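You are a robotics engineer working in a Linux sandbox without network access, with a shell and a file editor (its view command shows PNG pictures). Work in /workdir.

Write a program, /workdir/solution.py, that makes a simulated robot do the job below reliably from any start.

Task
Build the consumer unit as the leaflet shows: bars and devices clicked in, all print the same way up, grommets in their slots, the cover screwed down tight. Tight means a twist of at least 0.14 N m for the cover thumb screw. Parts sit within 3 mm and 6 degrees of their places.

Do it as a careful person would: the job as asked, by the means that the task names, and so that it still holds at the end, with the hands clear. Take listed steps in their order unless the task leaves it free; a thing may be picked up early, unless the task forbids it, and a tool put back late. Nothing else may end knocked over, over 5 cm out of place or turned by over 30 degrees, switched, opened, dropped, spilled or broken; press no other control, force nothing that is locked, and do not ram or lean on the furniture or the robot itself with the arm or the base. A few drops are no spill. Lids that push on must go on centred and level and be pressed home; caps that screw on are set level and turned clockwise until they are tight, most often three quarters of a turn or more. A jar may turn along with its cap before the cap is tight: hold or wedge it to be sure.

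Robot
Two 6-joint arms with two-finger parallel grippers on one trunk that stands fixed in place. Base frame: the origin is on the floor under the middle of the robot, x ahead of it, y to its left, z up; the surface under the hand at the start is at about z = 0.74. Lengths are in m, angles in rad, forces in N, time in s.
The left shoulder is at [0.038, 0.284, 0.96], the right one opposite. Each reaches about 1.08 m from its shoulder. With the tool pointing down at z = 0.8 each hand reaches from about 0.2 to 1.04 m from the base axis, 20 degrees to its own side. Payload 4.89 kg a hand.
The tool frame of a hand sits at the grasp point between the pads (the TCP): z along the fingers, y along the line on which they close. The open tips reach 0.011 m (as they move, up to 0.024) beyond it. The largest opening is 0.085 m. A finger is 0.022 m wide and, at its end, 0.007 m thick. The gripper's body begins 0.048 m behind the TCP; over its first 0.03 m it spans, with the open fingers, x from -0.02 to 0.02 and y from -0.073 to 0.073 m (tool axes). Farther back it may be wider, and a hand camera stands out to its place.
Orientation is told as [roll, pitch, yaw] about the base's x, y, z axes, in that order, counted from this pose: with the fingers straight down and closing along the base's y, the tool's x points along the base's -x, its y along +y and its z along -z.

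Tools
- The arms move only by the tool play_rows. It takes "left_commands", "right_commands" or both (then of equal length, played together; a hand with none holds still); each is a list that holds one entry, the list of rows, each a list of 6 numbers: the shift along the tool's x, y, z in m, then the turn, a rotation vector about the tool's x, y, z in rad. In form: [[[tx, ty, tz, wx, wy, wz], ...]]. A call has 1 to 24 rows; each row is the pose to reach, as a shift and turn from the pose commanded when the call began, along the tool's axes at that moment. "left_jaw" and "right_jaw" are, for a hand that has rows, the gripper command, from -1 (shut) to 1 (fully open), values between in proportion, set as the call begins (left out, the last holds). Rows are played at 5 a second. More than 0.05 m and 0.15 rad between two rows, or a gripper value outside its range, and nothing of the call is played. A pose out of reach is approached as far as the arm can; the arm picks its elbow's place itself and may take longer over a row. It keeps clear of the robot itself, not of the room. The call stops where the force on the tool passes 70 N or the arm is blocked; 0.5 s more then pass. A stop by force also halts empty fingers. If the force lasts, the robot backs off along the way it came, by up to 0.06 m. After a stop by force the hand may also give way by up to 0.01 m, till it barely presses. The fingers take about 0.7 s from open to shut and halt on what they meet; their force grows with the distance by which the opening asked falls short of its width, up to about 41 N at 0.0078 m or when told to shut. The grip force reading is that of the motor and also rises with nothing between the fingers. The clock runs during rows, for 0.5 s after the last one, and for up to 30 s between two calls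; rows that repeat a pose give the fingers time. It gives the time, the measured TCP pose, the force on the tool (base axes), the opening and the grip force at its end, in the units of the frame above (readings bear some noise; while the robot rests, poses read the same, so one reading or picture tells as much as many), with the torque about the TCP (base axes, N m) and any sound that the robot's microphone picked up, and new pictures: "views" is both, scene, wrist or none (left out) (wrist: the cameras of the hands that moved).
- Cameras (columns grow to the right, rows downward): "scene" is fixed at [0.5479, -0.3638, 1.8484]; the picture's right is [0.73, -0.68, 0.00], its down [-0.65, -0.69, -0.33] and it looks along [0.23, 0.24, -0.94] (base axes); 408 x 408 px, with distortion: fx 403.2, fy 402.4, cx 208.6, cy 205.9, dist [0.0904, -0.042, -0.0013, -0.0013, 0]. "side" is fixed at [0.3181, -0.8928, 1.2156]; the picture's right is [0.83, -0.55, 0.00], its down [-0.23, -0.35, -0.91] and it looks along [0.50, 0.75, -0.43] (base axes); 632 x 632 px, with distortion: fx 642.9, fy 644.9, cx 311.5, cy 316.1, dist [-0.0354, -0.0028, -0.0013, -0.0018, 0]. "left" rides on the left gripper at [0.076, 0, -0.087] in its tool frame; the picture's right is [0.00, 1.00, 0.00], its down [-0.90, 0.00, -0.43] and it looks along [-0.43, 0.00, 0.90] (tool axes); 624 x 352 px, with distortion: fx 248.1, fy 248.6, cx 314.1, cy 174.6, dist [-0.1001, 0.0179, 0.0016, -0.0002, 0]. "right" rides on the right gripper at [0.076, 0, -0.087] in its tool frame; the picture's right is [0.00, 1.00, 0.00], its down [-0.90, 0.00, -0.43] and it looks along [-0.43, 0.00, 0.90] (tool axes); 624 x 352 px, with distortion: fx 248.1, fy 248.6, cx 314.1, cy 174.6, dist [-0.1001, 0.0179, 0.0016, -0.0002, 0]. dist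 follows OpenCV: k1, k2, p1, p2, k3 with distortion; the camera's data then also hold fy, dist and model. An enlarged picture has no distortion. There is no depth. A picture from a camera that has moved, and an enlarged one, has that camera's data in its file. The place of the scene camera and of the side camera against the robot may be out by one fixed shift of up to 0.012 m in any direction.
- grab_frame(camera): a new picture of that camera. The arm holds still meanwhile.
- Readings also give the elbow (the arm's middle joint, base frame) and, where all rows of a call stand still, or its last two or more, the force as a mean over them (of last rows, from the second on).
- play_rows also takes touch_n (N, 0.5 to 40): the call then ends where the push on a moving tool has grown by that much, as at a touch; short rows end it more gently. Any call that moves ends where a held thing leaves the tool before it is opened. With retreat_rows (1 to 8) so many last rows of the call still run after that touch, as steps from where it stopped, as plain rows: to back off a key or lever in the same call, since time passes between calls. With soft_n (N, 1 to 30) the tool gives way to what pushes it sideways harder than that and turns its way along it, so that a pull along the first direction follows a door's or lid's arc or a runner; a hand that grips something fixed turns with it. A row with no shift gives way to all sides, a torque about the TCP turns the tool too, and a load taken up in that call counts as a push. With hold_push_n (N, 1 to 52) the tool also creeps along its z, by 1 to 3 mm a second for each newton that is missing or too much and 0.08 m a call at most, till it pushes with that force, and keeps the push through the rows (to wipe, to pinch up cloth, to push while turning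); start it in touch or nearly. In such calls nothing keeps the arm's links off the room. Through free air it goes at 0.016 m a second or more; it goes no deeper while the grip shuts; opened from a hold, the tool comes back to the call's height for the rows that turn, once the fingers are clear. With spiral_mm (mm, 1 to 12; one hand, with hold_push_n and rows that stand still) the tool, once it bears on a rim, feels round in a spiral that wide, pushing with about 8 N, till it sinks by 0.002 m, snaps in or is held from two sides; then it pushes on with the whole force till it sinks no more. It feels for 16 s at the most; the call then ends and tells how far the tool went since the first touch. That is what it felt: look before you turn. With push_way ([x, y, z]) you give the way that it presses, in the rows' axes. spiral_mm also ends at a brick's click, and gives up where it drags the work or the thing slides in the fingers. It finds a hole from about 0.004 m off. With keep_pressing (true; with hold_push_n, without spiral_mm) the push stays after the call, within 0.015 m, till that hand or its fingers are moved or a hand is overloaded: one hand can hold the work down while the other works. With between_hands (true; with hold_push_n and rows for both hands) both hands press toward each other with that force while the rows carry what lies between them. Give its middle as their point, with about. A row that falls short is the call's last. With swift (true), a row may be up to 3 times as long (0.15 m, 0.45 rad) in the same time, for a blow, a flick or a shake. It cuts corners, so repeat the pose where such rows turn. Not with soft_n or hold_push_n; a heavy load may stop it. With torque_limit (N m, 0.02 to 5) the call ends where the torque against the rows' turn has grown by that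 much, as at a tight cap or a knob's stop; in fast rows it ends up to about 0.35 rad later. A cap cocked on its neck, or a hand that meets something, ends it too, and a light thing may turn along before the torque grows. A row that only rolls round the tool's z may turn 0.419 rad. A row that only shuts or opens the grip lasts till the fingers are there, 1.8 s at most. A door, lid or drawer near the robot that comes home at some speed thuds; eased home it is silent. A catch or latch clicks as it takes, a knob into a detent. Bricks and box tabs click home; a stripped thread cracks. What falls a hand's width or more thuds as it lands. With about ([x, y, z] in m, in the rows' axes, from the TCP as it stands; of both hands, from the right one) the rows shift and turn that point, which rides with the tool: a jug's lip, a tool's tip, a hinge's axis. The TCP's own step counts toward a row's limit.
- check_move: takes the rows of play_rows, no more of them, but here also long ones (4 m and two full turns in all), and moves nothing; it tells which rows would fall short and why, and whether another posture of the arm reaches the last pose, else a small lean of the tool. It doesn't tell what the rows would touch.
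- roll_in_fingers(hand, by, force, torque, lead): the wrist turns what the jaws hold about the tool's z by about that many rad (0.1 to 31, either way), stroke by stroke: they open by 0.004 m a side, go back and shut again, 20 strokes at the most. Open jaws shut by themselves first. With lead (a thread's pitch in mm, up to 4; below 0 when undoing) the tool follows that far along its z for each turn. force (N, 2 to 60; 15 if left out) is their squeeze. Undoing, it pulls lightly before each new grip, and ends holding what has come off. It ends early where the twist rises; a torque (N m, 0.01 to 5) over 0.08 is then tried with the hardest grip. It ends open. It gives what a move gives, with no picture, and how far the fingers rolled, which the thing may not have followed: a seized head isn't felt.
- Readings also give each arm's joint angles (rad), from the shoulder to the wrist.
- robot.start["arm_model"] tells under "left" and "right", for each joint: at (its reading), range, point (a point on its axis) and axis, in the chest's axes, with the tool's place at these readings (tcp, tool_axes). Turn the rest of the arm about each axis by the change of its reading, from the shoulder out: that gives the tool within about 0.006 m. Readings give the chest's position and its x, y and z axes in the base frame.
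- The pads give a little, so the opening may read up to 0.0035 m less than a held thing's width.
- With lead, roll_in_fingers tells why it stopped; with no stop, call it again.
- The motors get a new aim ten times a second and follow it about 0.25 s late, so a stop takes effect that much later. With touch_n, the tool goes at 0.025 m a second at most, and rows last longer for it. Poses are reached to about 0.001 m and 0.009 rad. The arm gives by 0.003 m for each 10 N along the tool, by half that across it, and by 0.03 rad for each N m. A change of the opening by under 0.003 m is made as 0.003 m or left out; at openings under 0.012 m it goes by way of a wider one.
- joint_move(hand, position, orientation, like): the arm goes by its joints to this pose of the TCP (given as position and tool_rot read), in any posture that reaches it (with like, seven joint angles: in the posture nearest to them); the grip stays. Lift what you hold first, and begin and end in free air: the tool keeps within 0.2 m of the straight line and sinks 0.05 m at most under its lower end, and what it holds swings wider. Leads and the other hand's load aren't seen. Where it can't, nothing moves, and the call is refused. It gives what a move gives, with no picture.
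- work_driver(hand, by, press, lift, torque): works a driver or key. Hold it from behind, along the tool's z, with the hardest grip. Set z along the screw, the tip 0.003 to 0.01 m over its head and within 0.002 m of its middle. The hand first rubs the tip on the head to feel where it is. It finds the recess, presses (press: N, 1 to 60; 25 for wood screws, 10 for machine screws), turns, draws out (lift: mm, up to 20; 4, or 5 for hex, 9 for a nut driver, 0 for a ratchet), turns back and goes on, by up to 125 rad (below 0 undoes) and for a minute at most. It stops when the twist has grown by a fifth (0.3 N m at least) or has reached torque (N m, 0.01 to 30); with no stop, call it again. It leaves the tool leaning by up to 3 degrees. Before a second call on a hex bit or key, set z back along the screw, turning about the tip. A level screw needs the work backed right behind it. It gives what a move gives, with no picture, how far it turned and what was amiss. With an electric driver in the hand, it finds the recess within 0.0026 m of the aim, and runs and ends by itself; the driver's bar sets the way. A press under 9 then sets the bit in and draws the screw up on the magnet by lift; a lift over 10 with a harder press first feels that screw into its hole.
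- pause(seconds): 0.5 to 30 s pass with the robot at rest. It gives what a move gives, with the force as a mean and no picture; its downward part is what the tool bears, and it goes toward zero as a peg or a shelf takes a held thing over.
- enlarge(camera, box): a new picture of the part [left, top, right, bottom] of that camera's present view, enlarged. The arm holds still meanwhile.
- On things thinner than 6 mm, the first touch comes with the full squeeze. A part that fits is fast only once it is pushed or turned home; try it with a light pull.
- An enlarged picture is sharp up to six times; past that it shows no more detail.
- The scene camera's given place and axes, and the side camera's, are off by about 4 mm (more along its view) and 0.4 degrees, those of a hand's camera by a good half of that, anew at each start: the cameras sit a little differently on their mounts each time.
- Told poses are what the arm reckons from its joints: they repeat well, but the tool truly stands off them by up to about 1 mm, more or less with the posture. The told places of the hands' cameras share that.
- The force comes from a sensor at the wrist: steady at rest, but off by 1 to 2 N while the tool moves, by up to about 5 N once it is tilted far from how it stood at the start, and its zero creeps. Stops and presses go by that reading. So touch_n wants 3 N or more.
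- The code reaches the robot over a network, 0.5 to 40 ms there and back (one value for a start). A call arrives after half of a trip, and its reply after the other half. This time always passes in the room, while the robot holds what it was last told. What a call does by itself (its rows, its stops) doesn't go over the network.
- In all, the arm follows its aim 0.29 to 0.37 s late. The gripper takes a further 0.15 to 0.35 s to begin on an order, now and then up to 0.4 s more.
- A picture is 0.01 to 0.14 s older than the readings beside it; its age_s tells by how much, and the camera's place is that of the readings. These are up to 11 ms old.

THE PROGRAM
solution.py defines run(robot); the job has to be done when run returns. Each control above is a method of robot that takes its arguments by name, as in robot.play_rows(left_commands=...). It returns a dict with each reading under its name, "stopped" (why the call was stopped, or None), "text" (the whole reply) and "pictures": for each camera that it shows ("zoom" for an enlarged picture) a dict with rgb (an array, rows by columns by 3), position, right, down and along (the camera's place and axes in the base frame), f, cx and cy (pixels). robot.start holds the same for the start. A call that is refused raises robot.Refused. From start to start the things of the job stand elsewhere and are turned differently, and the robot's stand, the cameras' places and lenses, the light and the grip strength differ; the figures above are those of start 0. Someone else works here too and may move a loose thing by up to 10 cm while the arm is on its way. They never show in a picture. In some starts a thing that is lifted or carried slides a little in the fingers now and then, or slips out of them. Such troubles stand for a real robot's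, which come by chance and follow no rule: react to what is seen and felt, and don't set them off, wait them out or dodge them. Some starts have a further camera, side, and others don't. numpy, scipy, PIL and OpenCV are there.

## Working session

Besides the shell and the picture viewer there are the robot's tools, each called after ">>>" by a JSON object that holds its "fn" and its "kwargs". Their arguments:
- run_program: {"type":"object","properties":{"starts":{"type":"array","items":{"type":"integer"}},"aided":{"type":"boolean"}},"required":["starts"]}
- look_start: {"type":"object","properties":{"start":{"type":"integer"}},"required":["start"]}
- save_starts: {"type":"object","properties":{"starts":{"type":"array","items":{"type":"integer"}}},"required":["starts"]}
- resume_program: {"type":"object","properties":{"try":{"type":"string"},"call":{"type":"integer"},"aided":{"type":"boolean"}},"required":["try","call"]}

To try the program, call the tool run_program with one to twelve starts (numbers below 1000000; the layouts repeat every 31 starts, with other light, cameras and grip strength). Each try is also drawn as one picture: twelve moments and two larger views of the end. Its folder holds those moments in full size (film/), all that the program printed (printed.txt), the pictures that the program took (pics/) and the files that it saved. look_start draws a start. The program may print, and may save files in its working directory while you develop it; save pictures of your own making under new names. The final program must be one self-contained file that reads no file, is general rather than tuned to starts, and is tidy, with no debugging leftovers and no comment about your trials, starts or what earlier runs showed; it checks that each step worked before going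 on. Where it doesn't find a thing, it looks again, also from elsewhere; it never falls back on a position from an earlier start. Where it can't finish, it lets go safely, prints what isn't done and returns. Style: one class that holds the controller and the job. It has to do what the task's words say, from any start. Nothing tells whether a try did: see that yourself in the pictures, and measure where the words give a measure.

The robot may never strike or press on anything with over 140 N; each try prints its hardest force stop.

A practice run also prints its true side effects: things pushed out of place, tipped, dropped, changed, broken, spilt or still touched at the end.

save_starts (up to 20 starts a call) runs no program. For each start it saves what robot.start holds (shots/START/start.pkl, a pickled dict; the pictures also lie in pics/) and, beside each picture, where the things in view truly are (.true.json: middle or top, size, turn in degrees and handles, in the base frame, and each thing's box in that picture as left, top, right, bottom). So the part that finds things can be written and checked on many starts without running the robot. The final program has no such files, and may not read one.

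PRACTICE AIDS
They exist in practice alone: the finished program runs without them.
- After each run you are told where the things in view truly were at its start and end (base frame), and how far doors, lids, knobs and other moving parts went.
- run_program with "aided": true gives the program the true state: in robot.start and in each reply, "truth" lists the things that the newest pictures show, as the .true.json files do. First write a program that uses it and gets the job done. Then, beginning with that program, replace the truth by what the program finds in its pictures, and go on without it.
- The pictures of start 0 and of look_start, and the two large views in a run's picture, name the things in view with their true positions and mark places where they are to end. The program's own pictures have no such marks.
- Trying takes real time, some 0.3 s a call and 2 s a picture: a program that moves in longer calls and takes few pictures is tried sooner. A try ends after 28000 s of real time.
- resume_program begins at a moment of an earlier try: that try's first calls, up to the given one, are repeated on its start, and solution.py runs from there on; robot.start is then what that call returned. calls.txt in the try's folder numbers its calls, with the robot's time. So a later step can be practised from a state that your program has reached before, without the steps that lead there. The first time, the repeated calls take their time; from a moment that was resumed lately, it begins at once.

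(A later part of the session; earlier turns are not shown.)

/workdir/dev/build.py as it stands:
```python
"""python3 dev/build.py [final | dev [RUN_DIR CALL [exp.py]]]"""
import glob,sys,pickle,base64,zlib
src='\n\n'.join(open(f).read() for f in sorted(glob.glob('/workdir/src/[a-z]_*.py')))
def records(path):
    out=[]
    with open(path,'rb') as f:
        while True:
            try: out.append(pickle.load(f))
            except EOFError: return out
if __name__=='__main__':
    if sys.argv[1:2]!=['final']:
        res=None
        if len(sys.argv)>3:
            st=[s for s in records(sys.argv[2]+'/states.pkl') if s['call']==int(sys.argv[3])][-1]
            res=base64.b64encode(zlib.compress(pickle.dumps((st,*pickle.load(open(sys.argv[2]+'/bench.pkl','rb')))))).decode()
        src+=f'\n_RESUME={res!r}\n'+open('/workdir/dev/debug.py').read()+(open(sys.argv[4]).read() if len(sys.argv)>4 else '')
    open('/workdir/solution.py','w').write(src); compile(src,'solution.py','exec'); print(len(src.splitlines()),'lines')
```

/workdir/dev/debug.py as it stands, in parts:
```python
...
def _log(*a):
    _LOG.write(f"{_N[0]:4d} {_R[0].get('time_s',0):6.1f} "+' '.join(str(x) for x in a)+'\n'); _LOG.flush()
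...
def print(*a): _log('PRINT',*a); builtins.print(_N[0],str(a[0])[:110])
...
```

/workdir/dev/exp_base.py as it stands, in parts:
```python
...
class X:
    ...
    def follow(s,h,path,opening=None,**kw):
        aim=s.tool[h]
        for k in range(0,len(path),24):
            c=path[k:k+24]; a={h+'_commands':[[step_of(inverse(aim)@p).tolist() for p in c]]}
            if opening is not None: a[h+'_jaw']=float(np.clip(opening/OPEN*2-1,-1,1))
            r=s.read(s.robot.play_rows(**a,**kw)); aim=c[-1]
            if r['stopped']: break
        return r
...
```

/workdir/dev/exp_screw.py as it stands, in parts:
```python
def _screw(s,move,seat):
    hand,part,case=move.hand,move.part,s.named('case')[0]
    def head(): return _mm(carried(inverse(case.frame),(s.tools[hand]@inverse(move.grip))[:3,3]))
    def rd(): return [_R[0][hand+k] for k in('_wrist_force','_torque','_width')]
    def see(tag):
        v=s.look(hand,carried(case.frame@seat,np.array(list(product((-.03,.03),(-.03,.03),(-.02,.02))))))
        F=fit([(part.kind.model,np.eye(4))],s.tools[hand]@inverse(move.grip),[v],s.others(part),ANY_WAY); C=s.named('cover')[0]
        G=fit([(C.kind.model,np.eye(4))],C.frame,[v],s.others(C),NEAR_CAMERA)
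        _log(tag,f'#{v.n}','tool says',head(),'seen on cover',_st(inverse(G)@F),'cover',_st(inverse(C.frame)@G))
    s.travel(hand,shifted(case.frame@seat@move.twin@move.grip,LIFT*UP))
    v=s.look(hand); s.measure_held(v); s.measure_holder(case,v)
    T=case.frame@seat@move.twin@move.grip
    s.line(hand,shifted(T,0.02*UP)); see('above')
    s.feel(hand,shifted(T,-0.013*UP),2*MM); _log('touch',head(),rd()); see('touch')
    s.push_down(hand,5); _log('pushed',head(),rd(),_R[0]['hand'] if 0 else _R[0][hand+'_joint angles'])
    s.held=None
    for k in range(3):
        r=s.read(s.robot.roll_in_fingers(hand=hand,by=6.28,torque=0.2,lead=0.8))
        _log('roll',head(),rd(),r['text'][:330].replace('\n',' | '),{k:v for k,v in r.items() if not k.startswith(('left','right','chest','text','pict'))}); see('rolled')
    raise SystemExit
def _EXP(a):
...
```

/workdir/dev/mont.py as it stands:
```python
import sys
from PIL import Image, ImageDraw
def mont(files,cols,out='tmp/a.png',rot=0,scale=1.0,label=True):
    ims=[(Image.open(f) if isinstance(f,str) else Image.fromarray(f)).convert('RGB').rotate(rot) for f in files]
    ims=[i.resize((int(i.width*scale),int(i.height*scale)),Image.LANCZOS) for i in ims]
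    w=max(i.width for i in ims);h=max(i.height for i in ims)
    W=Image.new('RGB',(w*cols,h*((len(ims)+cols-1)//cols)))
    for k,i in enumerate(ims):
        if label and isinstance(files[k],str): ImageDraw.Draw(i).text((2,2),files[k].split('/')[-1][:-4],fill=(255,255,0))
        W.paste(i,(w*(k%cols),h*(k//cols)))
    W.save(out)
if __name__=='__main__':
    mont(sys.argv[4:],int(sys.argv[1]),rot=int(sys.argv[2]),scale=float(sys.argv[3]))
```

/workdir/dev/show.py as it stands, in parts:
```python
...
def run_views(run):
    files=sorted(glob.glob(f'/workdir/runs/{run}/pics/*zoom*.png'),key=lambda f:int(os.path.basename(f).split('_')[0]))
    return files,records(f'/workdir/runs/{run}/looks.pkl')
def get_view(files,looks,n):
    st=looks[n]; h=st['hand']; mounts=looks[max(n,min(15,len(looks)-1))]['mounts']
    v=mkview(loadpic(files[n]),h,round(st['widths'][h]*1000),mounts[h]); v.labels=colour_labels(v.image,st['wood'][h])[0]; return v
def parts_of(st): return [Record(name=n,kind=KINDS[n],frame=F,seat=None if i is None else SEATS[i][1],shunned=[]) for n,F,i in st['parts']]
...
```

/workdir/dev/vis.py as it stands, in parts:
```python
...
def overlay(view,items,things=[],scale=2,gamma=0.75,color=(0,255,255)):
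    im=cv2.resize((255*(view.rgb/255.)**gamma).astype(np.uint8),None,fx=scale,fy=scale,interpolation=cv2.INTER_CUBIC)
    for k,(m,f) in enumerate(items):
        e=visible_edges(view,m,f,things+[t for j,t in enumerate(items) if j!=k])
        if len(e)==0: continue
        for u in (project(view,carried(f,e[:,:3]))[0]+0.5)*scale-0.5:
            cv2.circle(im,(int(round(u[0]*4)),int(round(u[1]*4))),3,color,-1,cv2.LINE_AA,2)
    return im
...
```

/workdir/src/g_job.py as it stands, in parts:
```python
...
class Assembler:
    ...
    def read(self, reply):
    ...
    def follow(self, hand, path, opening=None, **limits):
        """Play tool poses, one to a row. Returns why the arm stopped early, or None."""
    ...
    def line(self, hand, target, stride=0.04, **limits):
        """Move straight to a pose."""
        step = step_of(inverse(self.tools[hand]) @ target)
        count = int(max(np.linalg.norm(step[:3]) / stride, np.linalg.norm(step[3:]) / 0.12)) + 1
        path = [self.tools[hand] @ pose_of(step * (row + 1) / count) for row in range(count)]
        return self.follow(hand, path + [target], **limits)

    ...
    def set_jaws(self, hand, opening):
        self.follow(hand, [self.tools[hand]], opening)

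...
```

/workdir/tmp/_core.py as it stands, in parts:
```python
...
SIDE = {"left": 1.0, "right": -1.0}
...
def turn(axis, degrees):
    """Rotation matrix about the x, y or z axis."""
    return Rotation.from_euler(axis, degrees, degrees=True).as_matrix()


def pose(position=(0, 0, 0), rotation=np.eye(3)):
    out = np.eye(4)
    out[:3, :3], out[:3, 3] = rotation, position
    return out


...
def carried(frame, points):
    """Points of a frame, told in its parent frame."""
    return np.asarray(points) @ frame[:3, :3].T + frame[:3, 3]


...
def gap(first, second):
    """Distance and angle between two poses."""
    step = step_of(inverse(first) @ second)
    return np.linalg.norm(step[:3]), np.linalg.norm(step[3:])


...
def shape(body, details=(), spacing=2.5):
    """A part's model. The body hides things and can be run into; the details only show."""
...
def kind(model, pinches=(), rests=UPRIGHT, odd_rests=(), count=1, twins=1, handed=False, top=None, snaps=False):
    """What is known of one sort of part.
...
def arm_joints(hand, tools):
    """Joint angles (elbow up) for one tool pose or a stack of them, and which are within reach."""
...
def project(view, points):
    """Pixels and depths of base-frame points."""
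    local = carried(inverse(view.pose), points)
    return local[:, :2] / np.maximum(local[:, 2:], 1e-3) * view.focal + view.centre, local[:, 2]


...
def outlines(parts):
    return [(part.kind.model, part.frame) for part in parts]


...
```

View /workdir/tmp/v.png

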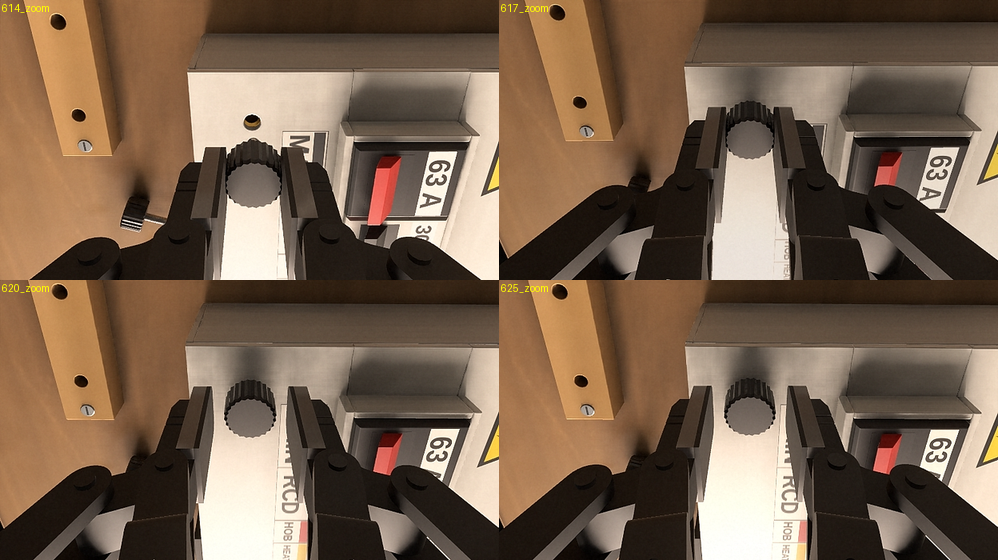

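```bash
cd /workdir && python3 - <<'E'
p='dev/exp_screw.py'; s=open(p).read()
a=s.index("    for k in range(3):"); b=s.index("    raise SystemExit")
s=s[:a]+'''    def say(tag,r): _log(tag,head(),rd(),[l for l in r['text'].split('\\n') if not l.startswith(('left','right','chest','time'))],{k:v for k,v in r.items() if not k.startswith(('left','right','chest','text','pict'))})
    for k in range(4):
        r=s.read(s.robot.roll_in_fingers(hand=hand,by=31,torque=0.2,lead=0.8)); say('roll',r); see('rolled')
        if r['fingers rolled']<30: break
    for lim in (0.1,0.2,0.25):
        s.set_jaws(hand,0.0); s.read(s.robot.pause(seconds=0.5)); t0=s.tools[hand]; _log('shut',rd())
        st=s.follow(hand,[t0@pose(rotation=turn('z',1.5*k)) for k in range(1,25)],torque_limit=lim); say(f'twist {lim} {st} {np.degrees(gap(t0,s.tools[hand])[1]):.1f}',_R[0])
        s.read(s.robot.pause(seconds=0.5)); _log('rest',rd()); s.set_jaws(hand,0.029); _log('open',rd()); see('tw')
'''+s[b:]
open(p,'w').write(s)
E
python3 dev/build.py dev runs/012_start0 549 dev/exp_screw.py; cd dev; python3 - <<'E'
from show import *
files,looks=run_views('012_start0'); ims=[]
for n in (126,127,128,129,130,131):
    v=get_view(files,looks,n); ps=parts_of(looks[n+1] if n+1<len(looks) and n not in(127,128,129) else looks[n])
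    sc=[p for p in ps if p.name=='screw']; px=[project(v,carried(p.frame,p.kind.model.centre)[None])[0][0] for p in sc]
    k=int(np.argmin([np.linalg.norm(u-np.array(v.rgb.shape[1::-1])/2) for u in px])); u=px[k]; r=int(v.focal*0.022/project(v,sc[k].frame[None,:3,3])[1][0])
    im=overlay(v,outlines([sc[k]]),scale=3,gamma=0.5); x,y=(u*3).astype(int); ims.append(cv2.resize(im[max(0,y-3*r):y+3*r,max(0,x-3*r):x+3*r],(380,380)))
mont(ims,3,'/workdir/tmp/v.png')
E
```

```text
1500 lines
```

View /workdir/tmp/v.png

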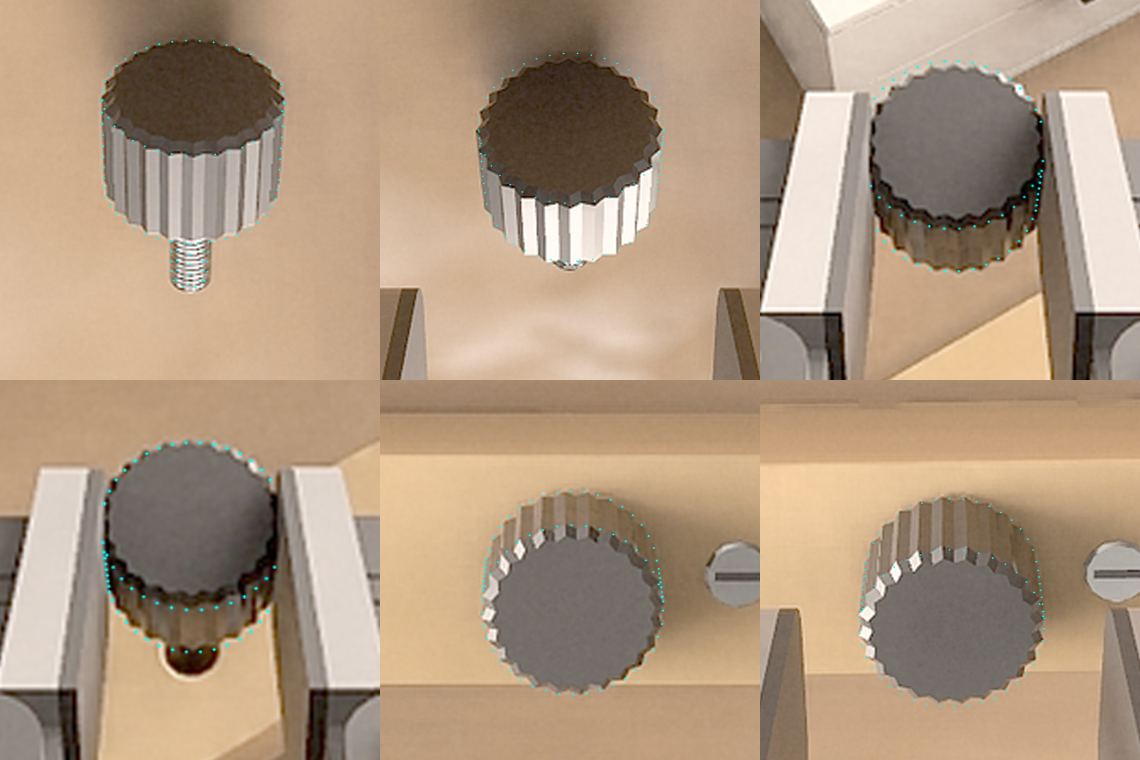

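>>> {"fn": "resume_program", "kwargs": {"try": "012_start0", "call": 549}}

```text
start 0: the program ran to its end; ended at 1115 s after 37 calls; force stops 0; side effects: none; picture: runs/014_start0/film.png
truly, at the start (base frame, m): consumer unit case middle [0.846, -0.007, 0.767], turned -90.0 degrees; cable entry grommet middle [0.68, 0.428, 0.754], turned -22.0 degrees; cable entry grommet middle [0.671, 0.288, 0.754], turned 132.0 degrees; cable entry grommet middle [0.612, 0.06, 0.754], turned -50.0 degrees; consumer unit cover middle [0.841, 0.303, 0.751], turned -106.0 degrees; main isolator middle [1.0, -0.438, 0.758], turned -128.0 degrees; residual current device middle [0.64, -0.264, 0.758], turned 28.0 degrees; red plug-on breaker middle [0.949, -0.314, 0.777], turned -81.0 degrees; yellow plug-on breaker middle [0.822, -0.392, 0.777], turned -84.0 degrees; blue plug-on breaker middle [0.8, -0.225, 0.777], turned -90.0 degrees; blue plug-on breaker middle [0.763, -0.326, 0.777], turned -97.0 degrees; green plug-on breaker middle [0.927, -0.253, 0.777], turned -71.0 degrees; green plug-on breaker middle [0.791, -0.277, 0.777], turned -88.0 degrees; grey way blank middle [0.672, -0.123, 0.749], turned 4.0 degrees; grey way blank middle [0.763, -0.53, 0.749], turned 18.0 degrees; blue neutral bar middle [0.711, -0.421, 0.747], turned -179.0 degrees
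truly, at the end (base frame, m): consumer unit case middle [0.838, -0.019, 0.767], turned -89.0 degrees; cable entry grommet middle [0.748, 0.039, 0.78], turned -89.0 degrees; cable entry grommet middle [0.749, -0.021, 0.78], turned 91.0 degrees; cable entry grommet middle [0.75, -0.081, 0.78], turned -89.0 degrees; consumer unit cover middle [0.838, -0.02, 0.797], turned -89.0 degrees; main isolator middle [0.836, 0.071, 0.783], turned -88.0 degrees; residual current device middle [0.836, 0.035, 0.783], turned -89.0 degrees; red plug-on breaker middle [0.837, 0.008, 0.783], turned -89.0 degrees; yellow plug-on breaker middle [0.837, -0.01, 0.783], turned -88.0 degrees; blue plug-on breaker middle [0.838, -0.046, 0.783], turned -89.0 degrees; blue plug-on breaker middle [0.838, -0.028, 0.783], turned -89.0 degrees; green plug-on breaker middle [0.839, -0.082, 0.783], turned -89.0 degrees; green plug-on breaker middle [0.839, -0.064, 0.783], turned -89.0 degrees; grey way blank middle [0.84, -0.118, 0.779], turned -89.0 degrees; grey way blank middle [0.839, -0.1, 0.779], turned -89.0 degrees; cover thumb screw middle [0.771, 0.091, 0.799], turned 147.0 degrees
seated 16 real 188
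```

```bash
cd /workdir && tail -n +9 runs/014_start0/log.txt | cut -c1-520; cd dev; python3 - <<'E'
from vis import *
fs=sorted(glob.glob('/workdir/runs/014_start0/pics/*zoom*.png'))[-5:]
mont([fs[0],fs[1],fs[2],fs[4]],2,'/workdir/tmp/v.png',scale=0.8)
E
```

```text
 564 1027.5  feel calls 2 off [-0.4 -0.1 6.3] F [-0.5, 0.7, 2.1]
 564 1027.5 touch [-111.8 -64.3 61.3] [[-0.5, 0.7, 2.1], [-0.09, -0.06, -0.03], 0.0201]
 565 1027.5 touch #4 tool says [-111.8 -64.3 61.3] seen on cover [-111.2 -64.3 12.9][0.7 6.5 -0.1] cover [0.2 0.3 0.5][0.0 0.0 0.0]
 566 1029.3  push 5 [0.0 0.0 0.0] F [-0.2, 0.8, 4.0] w 0.0201
 566 1029.3 pushed [-111.8 -64.3 61.3] [[-0.2, 0.8, 4.0], [-0.07, 0.02, -0.02], 0.0201] [0.253, 0.846, 0.0, 1.178, 2.026, 1.571, -1.314]
 567 1092.2 roll [-112.7 -64.6 59.2] [[-0.6, 0.7, 1.4], [-0.08, -0.08, -0.05], 0.0295] ['fingers rolled: 17.104', 'strokes: 6'] {'stopped': None, 'time_s': 1092.2, 'fingers rolled': 17.104, 'strokes': 6}
 568 1092.2 rolled #5 tool says [-112.7 -64.6 59.2] seen on cover [-112.3 -65.3 11.8][-0.1 0.1 -80.3] cover [0.2 -1.0 -0.2][-0.0 -0.0 -0.1]
 570 1094.9 shut [[-0.4, 0.7, 1.3], [-0.06, -0.07, -0.05], 0.0201]
 571 1099.1 twist 0.1 None 20.0 [-112.9 -64.6 59.3] [[0.6, 6.4, 0.8], [-0.25, -0.02, -0.04], 0.0201] [] {'stopped': None, 'time_s': 1099.1}
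 572 1100.2 rest [[0.2, 6.3, 0.8], [-0.15, -0.07, -0.04], 0.0201]
 573 1101.8 open [[-0.6, 0.4, 0.9], [-0.04, -0.09, -0.04], 0.0295]
 574 1101.8 tw #6 tool says [-112.9 -64.5 59.3] seen on cover [-112.5 -64.9 11.9][4.4 3.1 -100.2] cover [0.1 -1.2 -0.1][0.0 -0.0 -0.2]
 576 1104.5 shut [[-0.6, 0.7, 1.2], [-0.09, -0.09, -0.04], 0.0201]
 577 1105.7 twist 0.2 None 0.6 [-107.8 -65.8 59.3] [[0.2, 3.1, 1.2], [-0.31, -0.07, -0.04], 0.0201] [] {'stopped': None, 'time_s': 1105.7}
 578 1106.8 rest [[1.6, 3.3, 1.2], [-0.16, -0.08, -0.05], 0.0201]
 579 1108.0 open [[-0.6, 0.7, 1.6], [-0.1, -0.09, -0.03], 0.0295]
 580 1108.0 tw #7 tool says [-107.1 -66.5 59.4] seen on cover [-112.8 -65.3 11.7][-0.1 0.1 -101.8] cover [4.0 -0.2 -0.0][-0.0 -0.0 0.9]
 582 1110.7 shut [[-0.4, 3.6, 1.4], [-0.1, -0.11, -0.04], 0.0201]
 583 1111.9 twist 0.25 None 0.5 [-107.5 -66.4 59.3] [[-1.1, 8.6, 1.9], [-0.26, -0.03, -0.06], 0.0201] [] {'stopped': None, 'time_s': 1111.9}
 584 1113.0 rest [[-0.9, 8.2, 1.6], [-0.11, -0.05, -0.05], 0.0201]
 585 1114.6 open [[-0.7, 0.6, 1.3], [-0.07, -0.11, -0.05], 0.0295]
 586 1114.6 tw #8 tool says [-107.5 -66.4 59.3] seen on cover [-112.8 -65.5 11.6][-0.1 0.1 -102.1] cover [4.6 0.1 -0.2][-0.0 -0.0 1.0]
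```

View /workdir/tmp/v.png

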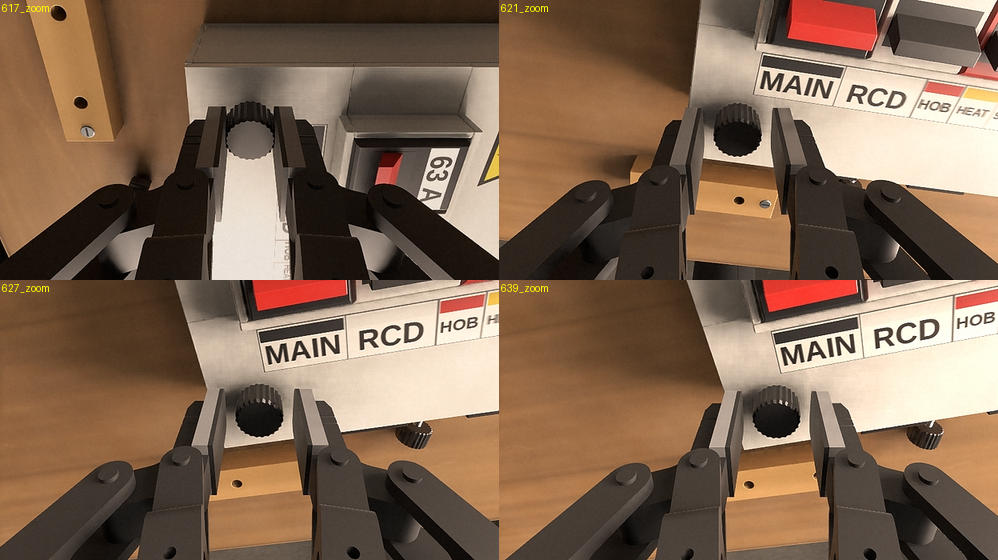

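```bash
cd /workdir && python3 - <<'E'
p='dev/exp_screw.py'; s=open(p).read()
s=s.replace("if r['fingers rolled']<30: break","if r['stopped']: break")
s=s.replace("'_torque','_width')]","'_torque','_width')]+_R[0][hand+'_joint angles'][-1:]")
s=s.replace("    for lim in (0.1,0.2,0.25):\n","    for lim in (0.1,0.2):\n        q=arm_joints(hand,s.tools[hand])[0][5]*SIDE[hand]; s.line(hand,s.tools[hand]@pose(rotation=turn('z',np.degrees(q))))\n")
s=s.replace("1.5*k)) for k in range(1,25)]","1.0*k)) for k in range(1,25)]")
open(p,'w').write(s)
E
python3 dev/build.py dev runs/012_start0 549 dev/exp_screw.py
```

```text
1501 lines
```

>>> {"fn": "resume_program", "kwargs": {"try": "012_start0", "call": 549}}

```text
start 0: the program ran to its end; ended at 1203 s after 37 calls; force stops 0; side effects: none; picture: runs/015_start0/film.png
truly, at the start (base frame, m): consumer unit case middle [0.846, -0.007, 0.767], turned -90.0 degrees; cable entry grommet middle [0.68, 0.428, 0.754], turned -22.0 degrees; cable entry grommet middle [0.671, 0.288, 0.754], turned 132.0 degrees; cable entry grommet middle [0.612, 0.06, 0.754], turned -50.0 degrees; consumer unit cover middle [0.841, 0.303, 0.751], turned -106.0 degrees; main isolator middle [1.0, -0.438, 0.758], turned -128.0 degrees; residual current device middle [0.64, -0.264, 0.758], turned 28.0 degrees; red plug-on breaker middle [0.949, -0.314, 0.777], turned -81.0 degrees; yellow plug-on breaker middle [0.822, -0.392, 0.777], turned -84.0 degrees; blue plug-on breaker middle [0.8, -0.225, 0.777], turned -90.0 degrees; blue plug-on breaker middle [0.763, -0.326, 0.777], turned -97.0 degrees; green plug-on breaker middle [0.927, -0.253, 0.777], turned -71.0 degrees; green plug-on breaker middle [0.791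, -0.277, 0.777], turned -88.0 degrees; grey way blank middle [0.672, -0.123, 0.749], turned 4.0 degrees; grey way blank middle [0.763, -0.53, 0.749], turned 18.0 degrees; blue neutral bar middle [0.711, -0.421, 0.747], turned -179.0 degrees
truly, at the end (base frame, m): consumer unit case middle [0.837, -0.015, 0.767], turned -90.0 degrees; cable entry grommet middle [0.748, 0.045, 0.78], turned -90.0 degrees; cable entry grommet middle [0.748, -0.015, 0.78], turned 90.0 degrees; cable entry grommet middle [0.748, -0.075, 0.78], turned -90.0 degrees; consumer unit cover middle [0.837, -0.015, 0.797], turned -90.0 degrees; main isolator middle [0.836, 0.075, 0.783], turned -90.0 degrees; residual current device middle [0.837, 0.039, 0.783], turned -90.0 degrees; red plug-on breaker middle [0.837, 0.012, 0.783], turned -90.0 degrees; yellow plug-on breaker middle [0.837, -0.006, 0.783], turned -90.0 degrees; blue plug-on breaker middle [0.837, -0.042, 0.783], turned -90.0 degrees; blue plug-on breaker middle [0.837, -0.024, 0.783], turned -90.0 degrees; green plug-on breaker middle [0.837, -0.078, 0.783], turned -90.0 degrees; green plug-on breaker middle [0.837, -0.06, 0.783], turned -90.0 degrees; grey way blank middle [0.837, -0.114, 0.779], turned -90.0 degrees; grey way blank middle [0.837, -0.096, 0.779], turned -90.0 degrees; cover thumb screw middle [0.772, 0.097, 0.796], turned 59.0 degrees
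seated 16 real 329
```

```bash
cd /workdir && tail -n +10 runs/015_start0/log.txt | cut -c1-620; tail -25 runs/015_start0/calls.txt | cut -c1-200
```

```text
 564 1027.1 touch [-111.7 -64.1 60.9] [[-0.5, 0.2, 1.6], [-0.01, -0.08, -0.04], 0.0201, -1.309]
 565 1027.1 touch #4 tool says [-111.7 -64.1 60.9] seen on cover [-111.1 -64.3 12.9][0.4 6.4 0.0] cover [0.2 0.2 0.4][0.0 0.0 -0.0]
 566 1028.9  push 5 [0.0 0.0 0.0] F [-1.3, 0.6, 4.9] w 0.0201
 566 1028.9 pushed [-111.7 -64.1 60.9] [[-1.3, 0.6, 4.9], [0.0, -0.04, -0.03], 0.0201, -1.309] [0.255, 0.846, 0.0, 1.175, 2.021, 1.569, -1.309]
 567 1090.7 roll [-112.6 -63.5 58.9] [[-0.2, 0.4, 0.8], [-0.06, -0.03, -0.04], 0.0295, -2.705] ['fingers rolled: 17.104', 'strokes: 6'] {'stopped': None, 'time_s': 1090.7, 'fingers rolled': 17.104, 'strokes': 6}
 568 1090.7 rolled #5 tool says [-112.6 -63.5 58.9] seen on cover [-112.3 -65.2 11.8][0.4 0.7 -79.4] cover [0.2 -0.9 -0.2][-0.0 -0.0 -0.1]
 569 1153.2 roll [-113.2 -63.4 58.0] [[-0.7, 1.1, 1.1], [-0.15, -0.12, -0.05], 0.0295, -2.714] ['fingers rolled: 15.708', 'strokes: 6'] {'stopped': None, 'time_s': 1153.2, 'fingers rolled': 15.708, 'strokes': 6}
 570 1153.2 rolled #6 tool says [-113.2 -63.4 58.0] seen on cover [-112.4 -64.9 10.2][0.2 0.9 -79.8] cover [0.3 -1.0 -0.3][0.0 -0.0 -0.1]
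 571 1188.5   ! roll_in_fingers  the twist at the wrist rose to the torque asked for
 571 1188.5 roll [-113.0 -64.5 57.7] [[-0.7, 1.1, 1.0], [-0.15, -0.11, -0.03], 0.0295, -0.445] ['fingers rolled: 4.887', 'strokes: 4', 'stopped: the twist at the wrist rose to the torque asked for'] {'stopped': 'the twist at the wrist rose to the torque asked for', 'time_s': 1188.5, 'fingers rolled': 4.887, 'strokes': 4}
 572 1188.5 rolled #7 tool says [-113.0 -64.5 57.7] seen on cover [-112.7 -63.8 9.9][0.2 2.3 51.6] cover [0.9 -0.8 -0.3][0.0 -0.0 -0.5]
 575 1192.8 shut [[-0.9, 1.3, 1.8], [-0.18, -0.05, 0.02], 0.0201, -0.003]
 576 1193.7   ! play_rows  stopped in row 3 (left hand): the torque grew by the amount asked; the commanded pose is now the measured one
 576 1193.7 twist 0.1 stopped in row 3 (left hand): the torque grew by the amount asked; the commanded pose is now the measured one 0.7 [-112.9 -64.7 57.7] [[-0.5, 0.9, 1.1], [0.24, -0.17, -0.25], 0.0201, -0.014] ['stopped in row 3 (left hand): the torque grew by the amount asked; the commanded pose is now the measured one'] {'stopped': 'stopped in row 3 (left hand): the torque grew by the amount asked; the commanded pose is now the measured one', 'time_s': 1193.7, 'stopped in row 3 (left hand)': 'the torque grew by the amount asked; the commanded pose is now the measured one'}
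 577 1194.8 rest [[-1.2, -0.3, 1.3], [-0.19, -0.17, -0.11], 0.0201, -0.009]
 578 1196.0 open [[-0.7, 0.3, 1.3], [-0.04, -0.1, -0.04], 0.0291, -0.009]
 579 1196.0 tw #8 tool says [-112.8 -64.7 57.7] seen on cover [-112.7 -64.4 10.8][-0.2 1.8 74.8] cover [-0.1 -0.2 -0.4][-0.0 -0.0 -0.0]
 582 1199.5 shut [[-1.1, 1.7, 2.3], [-0.14, -0.05, 0.04], 0.0201, 0.002]
 583 1200.6   ! play_rows  stopped in row 3 (left hand): the torque grew by the amount asked; the commanded pose is now the measured one
 583 1200.6 twist 0.2 stopped in row 3 (left hand): the torque grew by the amount asked; the commanded pose is now the measured one 0.6 [-113.0 -64.7 57.8] [[-0.4, -0.7, 1.1], [-0.27, -0.04, -0.3], 0.0201, -0.009] ['stopped in row 3 (left hand): the torque grew by the amount asked; the commanded pose is now the measured one'] {'stopped': 'stopped in row 3 (left hand): the torque grew by the amount asked; the commanded pose is now the measured one', 'time_s': 1200.6, 'stopped in row 3 (left hand)': 'the torque grew by the amount asked; the commanded pose is now the measured one'}
 584 1201.7 rest [[-0.5, 1.5, 0.6], [-0.39, -0.03, -0.04], 0.0201, -0.003]
 585 1202.9 open [[-0.5, 0.7, 0.9], [-0.1, -0.07, -0.04], 0.0295, -0.003]
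 586 1202.9 tw #9 tool says [-112.9 -64.7 57.8] seen on cover [-112.6 -64.3 10.8][-0.1 1.3 75.2] cover [-0.5 -0.2 -0.4][-0.0 -0.0 -0.1]
562 1022.2 s enlarge
563 1026.0 s play_rows
564 1027.1 s play_rows
565 1027.2 s enlarge
566 1028.9 s play_rows
567 1090.7 s roll_in_fingers
568 1090.8 s enlarge
569 1153.2 s roll_in_fingers
570 1153.3 s enlarge
571 1188.5 s roll_in_fingers
572 1188.5 s enlarge
573 1190.3 s play_rows
574 1191.7 s play_rows
575 1192.8 s pause
576 1193.7 s play_rows
577 1194.8 s pause
578 1196.0 s play_rows
579 1196.1 s enlarge
580 1197.3 s play_rows
581 1198.5 s play_rows
582 1199.5 s pause
583 1200.6 s play_rows
584 1201.7 s pause
585 1202.9 s play_rows
586 1203.0 s enlarge
```

```bash
cd /workdir
cp -r src tmp/src_v1; cd dev; python3 - <<'E'
from show import *
files,looks=run_views('012_start0'); ims=[]
for n in (54,59):
    v=get_view(files,looks,n); ims.append(overlay(v,outlines(parts_of(looks[n])),scale=1))
files,looks=run_views('012_start3')
import re
L=open('/workdir/runs/012_start3/log.txt').read().split('\n'); i=[k for k,l in enumerate(L) if 'move case' in l][0]; print('\n'.join(l[:150] for l in L[i:i+5]))
n=int(re.findall(r'#(\d+)',L[i+2])[0])
v=get_view(files,looks,n); ims.append(overlay(v,outlines(parts_of(looks[n])),scale=1))
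files,looks=run_views('012_start2'); best=None
for n in range(len(looks)-14,len(looks)):
    v=get_view(files,looks,n); u=project(v,np.array([[.895,.184,.77]]))[0][0]; d=np.linalg.norm(u-[312,175])
    if best is None or d<best[0]: best=d,v,n
ims.append(overlay(best[1],[],scale=1))
mont(ims,2,'/workdir/tmp/v.png')
E
```

```text
 537  942.3 move case left w 3 tilt 0 > 0 cost 0  from [852.5 140.1 740.0] tip [-112.0 -88.5 40.0]
 540  952.0  confirm #127 case True 0.7 0.61 [-0.9 -0.1 -0.0][-0.0 -0.0 -0.0]
 543  957.2  confirm #128 case True 0.72 0.65 [-0.0 0.0 -0.0][-0.0 -0.0 -0.0]
 546  961.1  feel calls 2 off [0.7 -0.1 8.5] F [-0.1, 0.3, 2.7]
 546  961.1 PRINT Looking again: the fingers met something on their way to the case.
```

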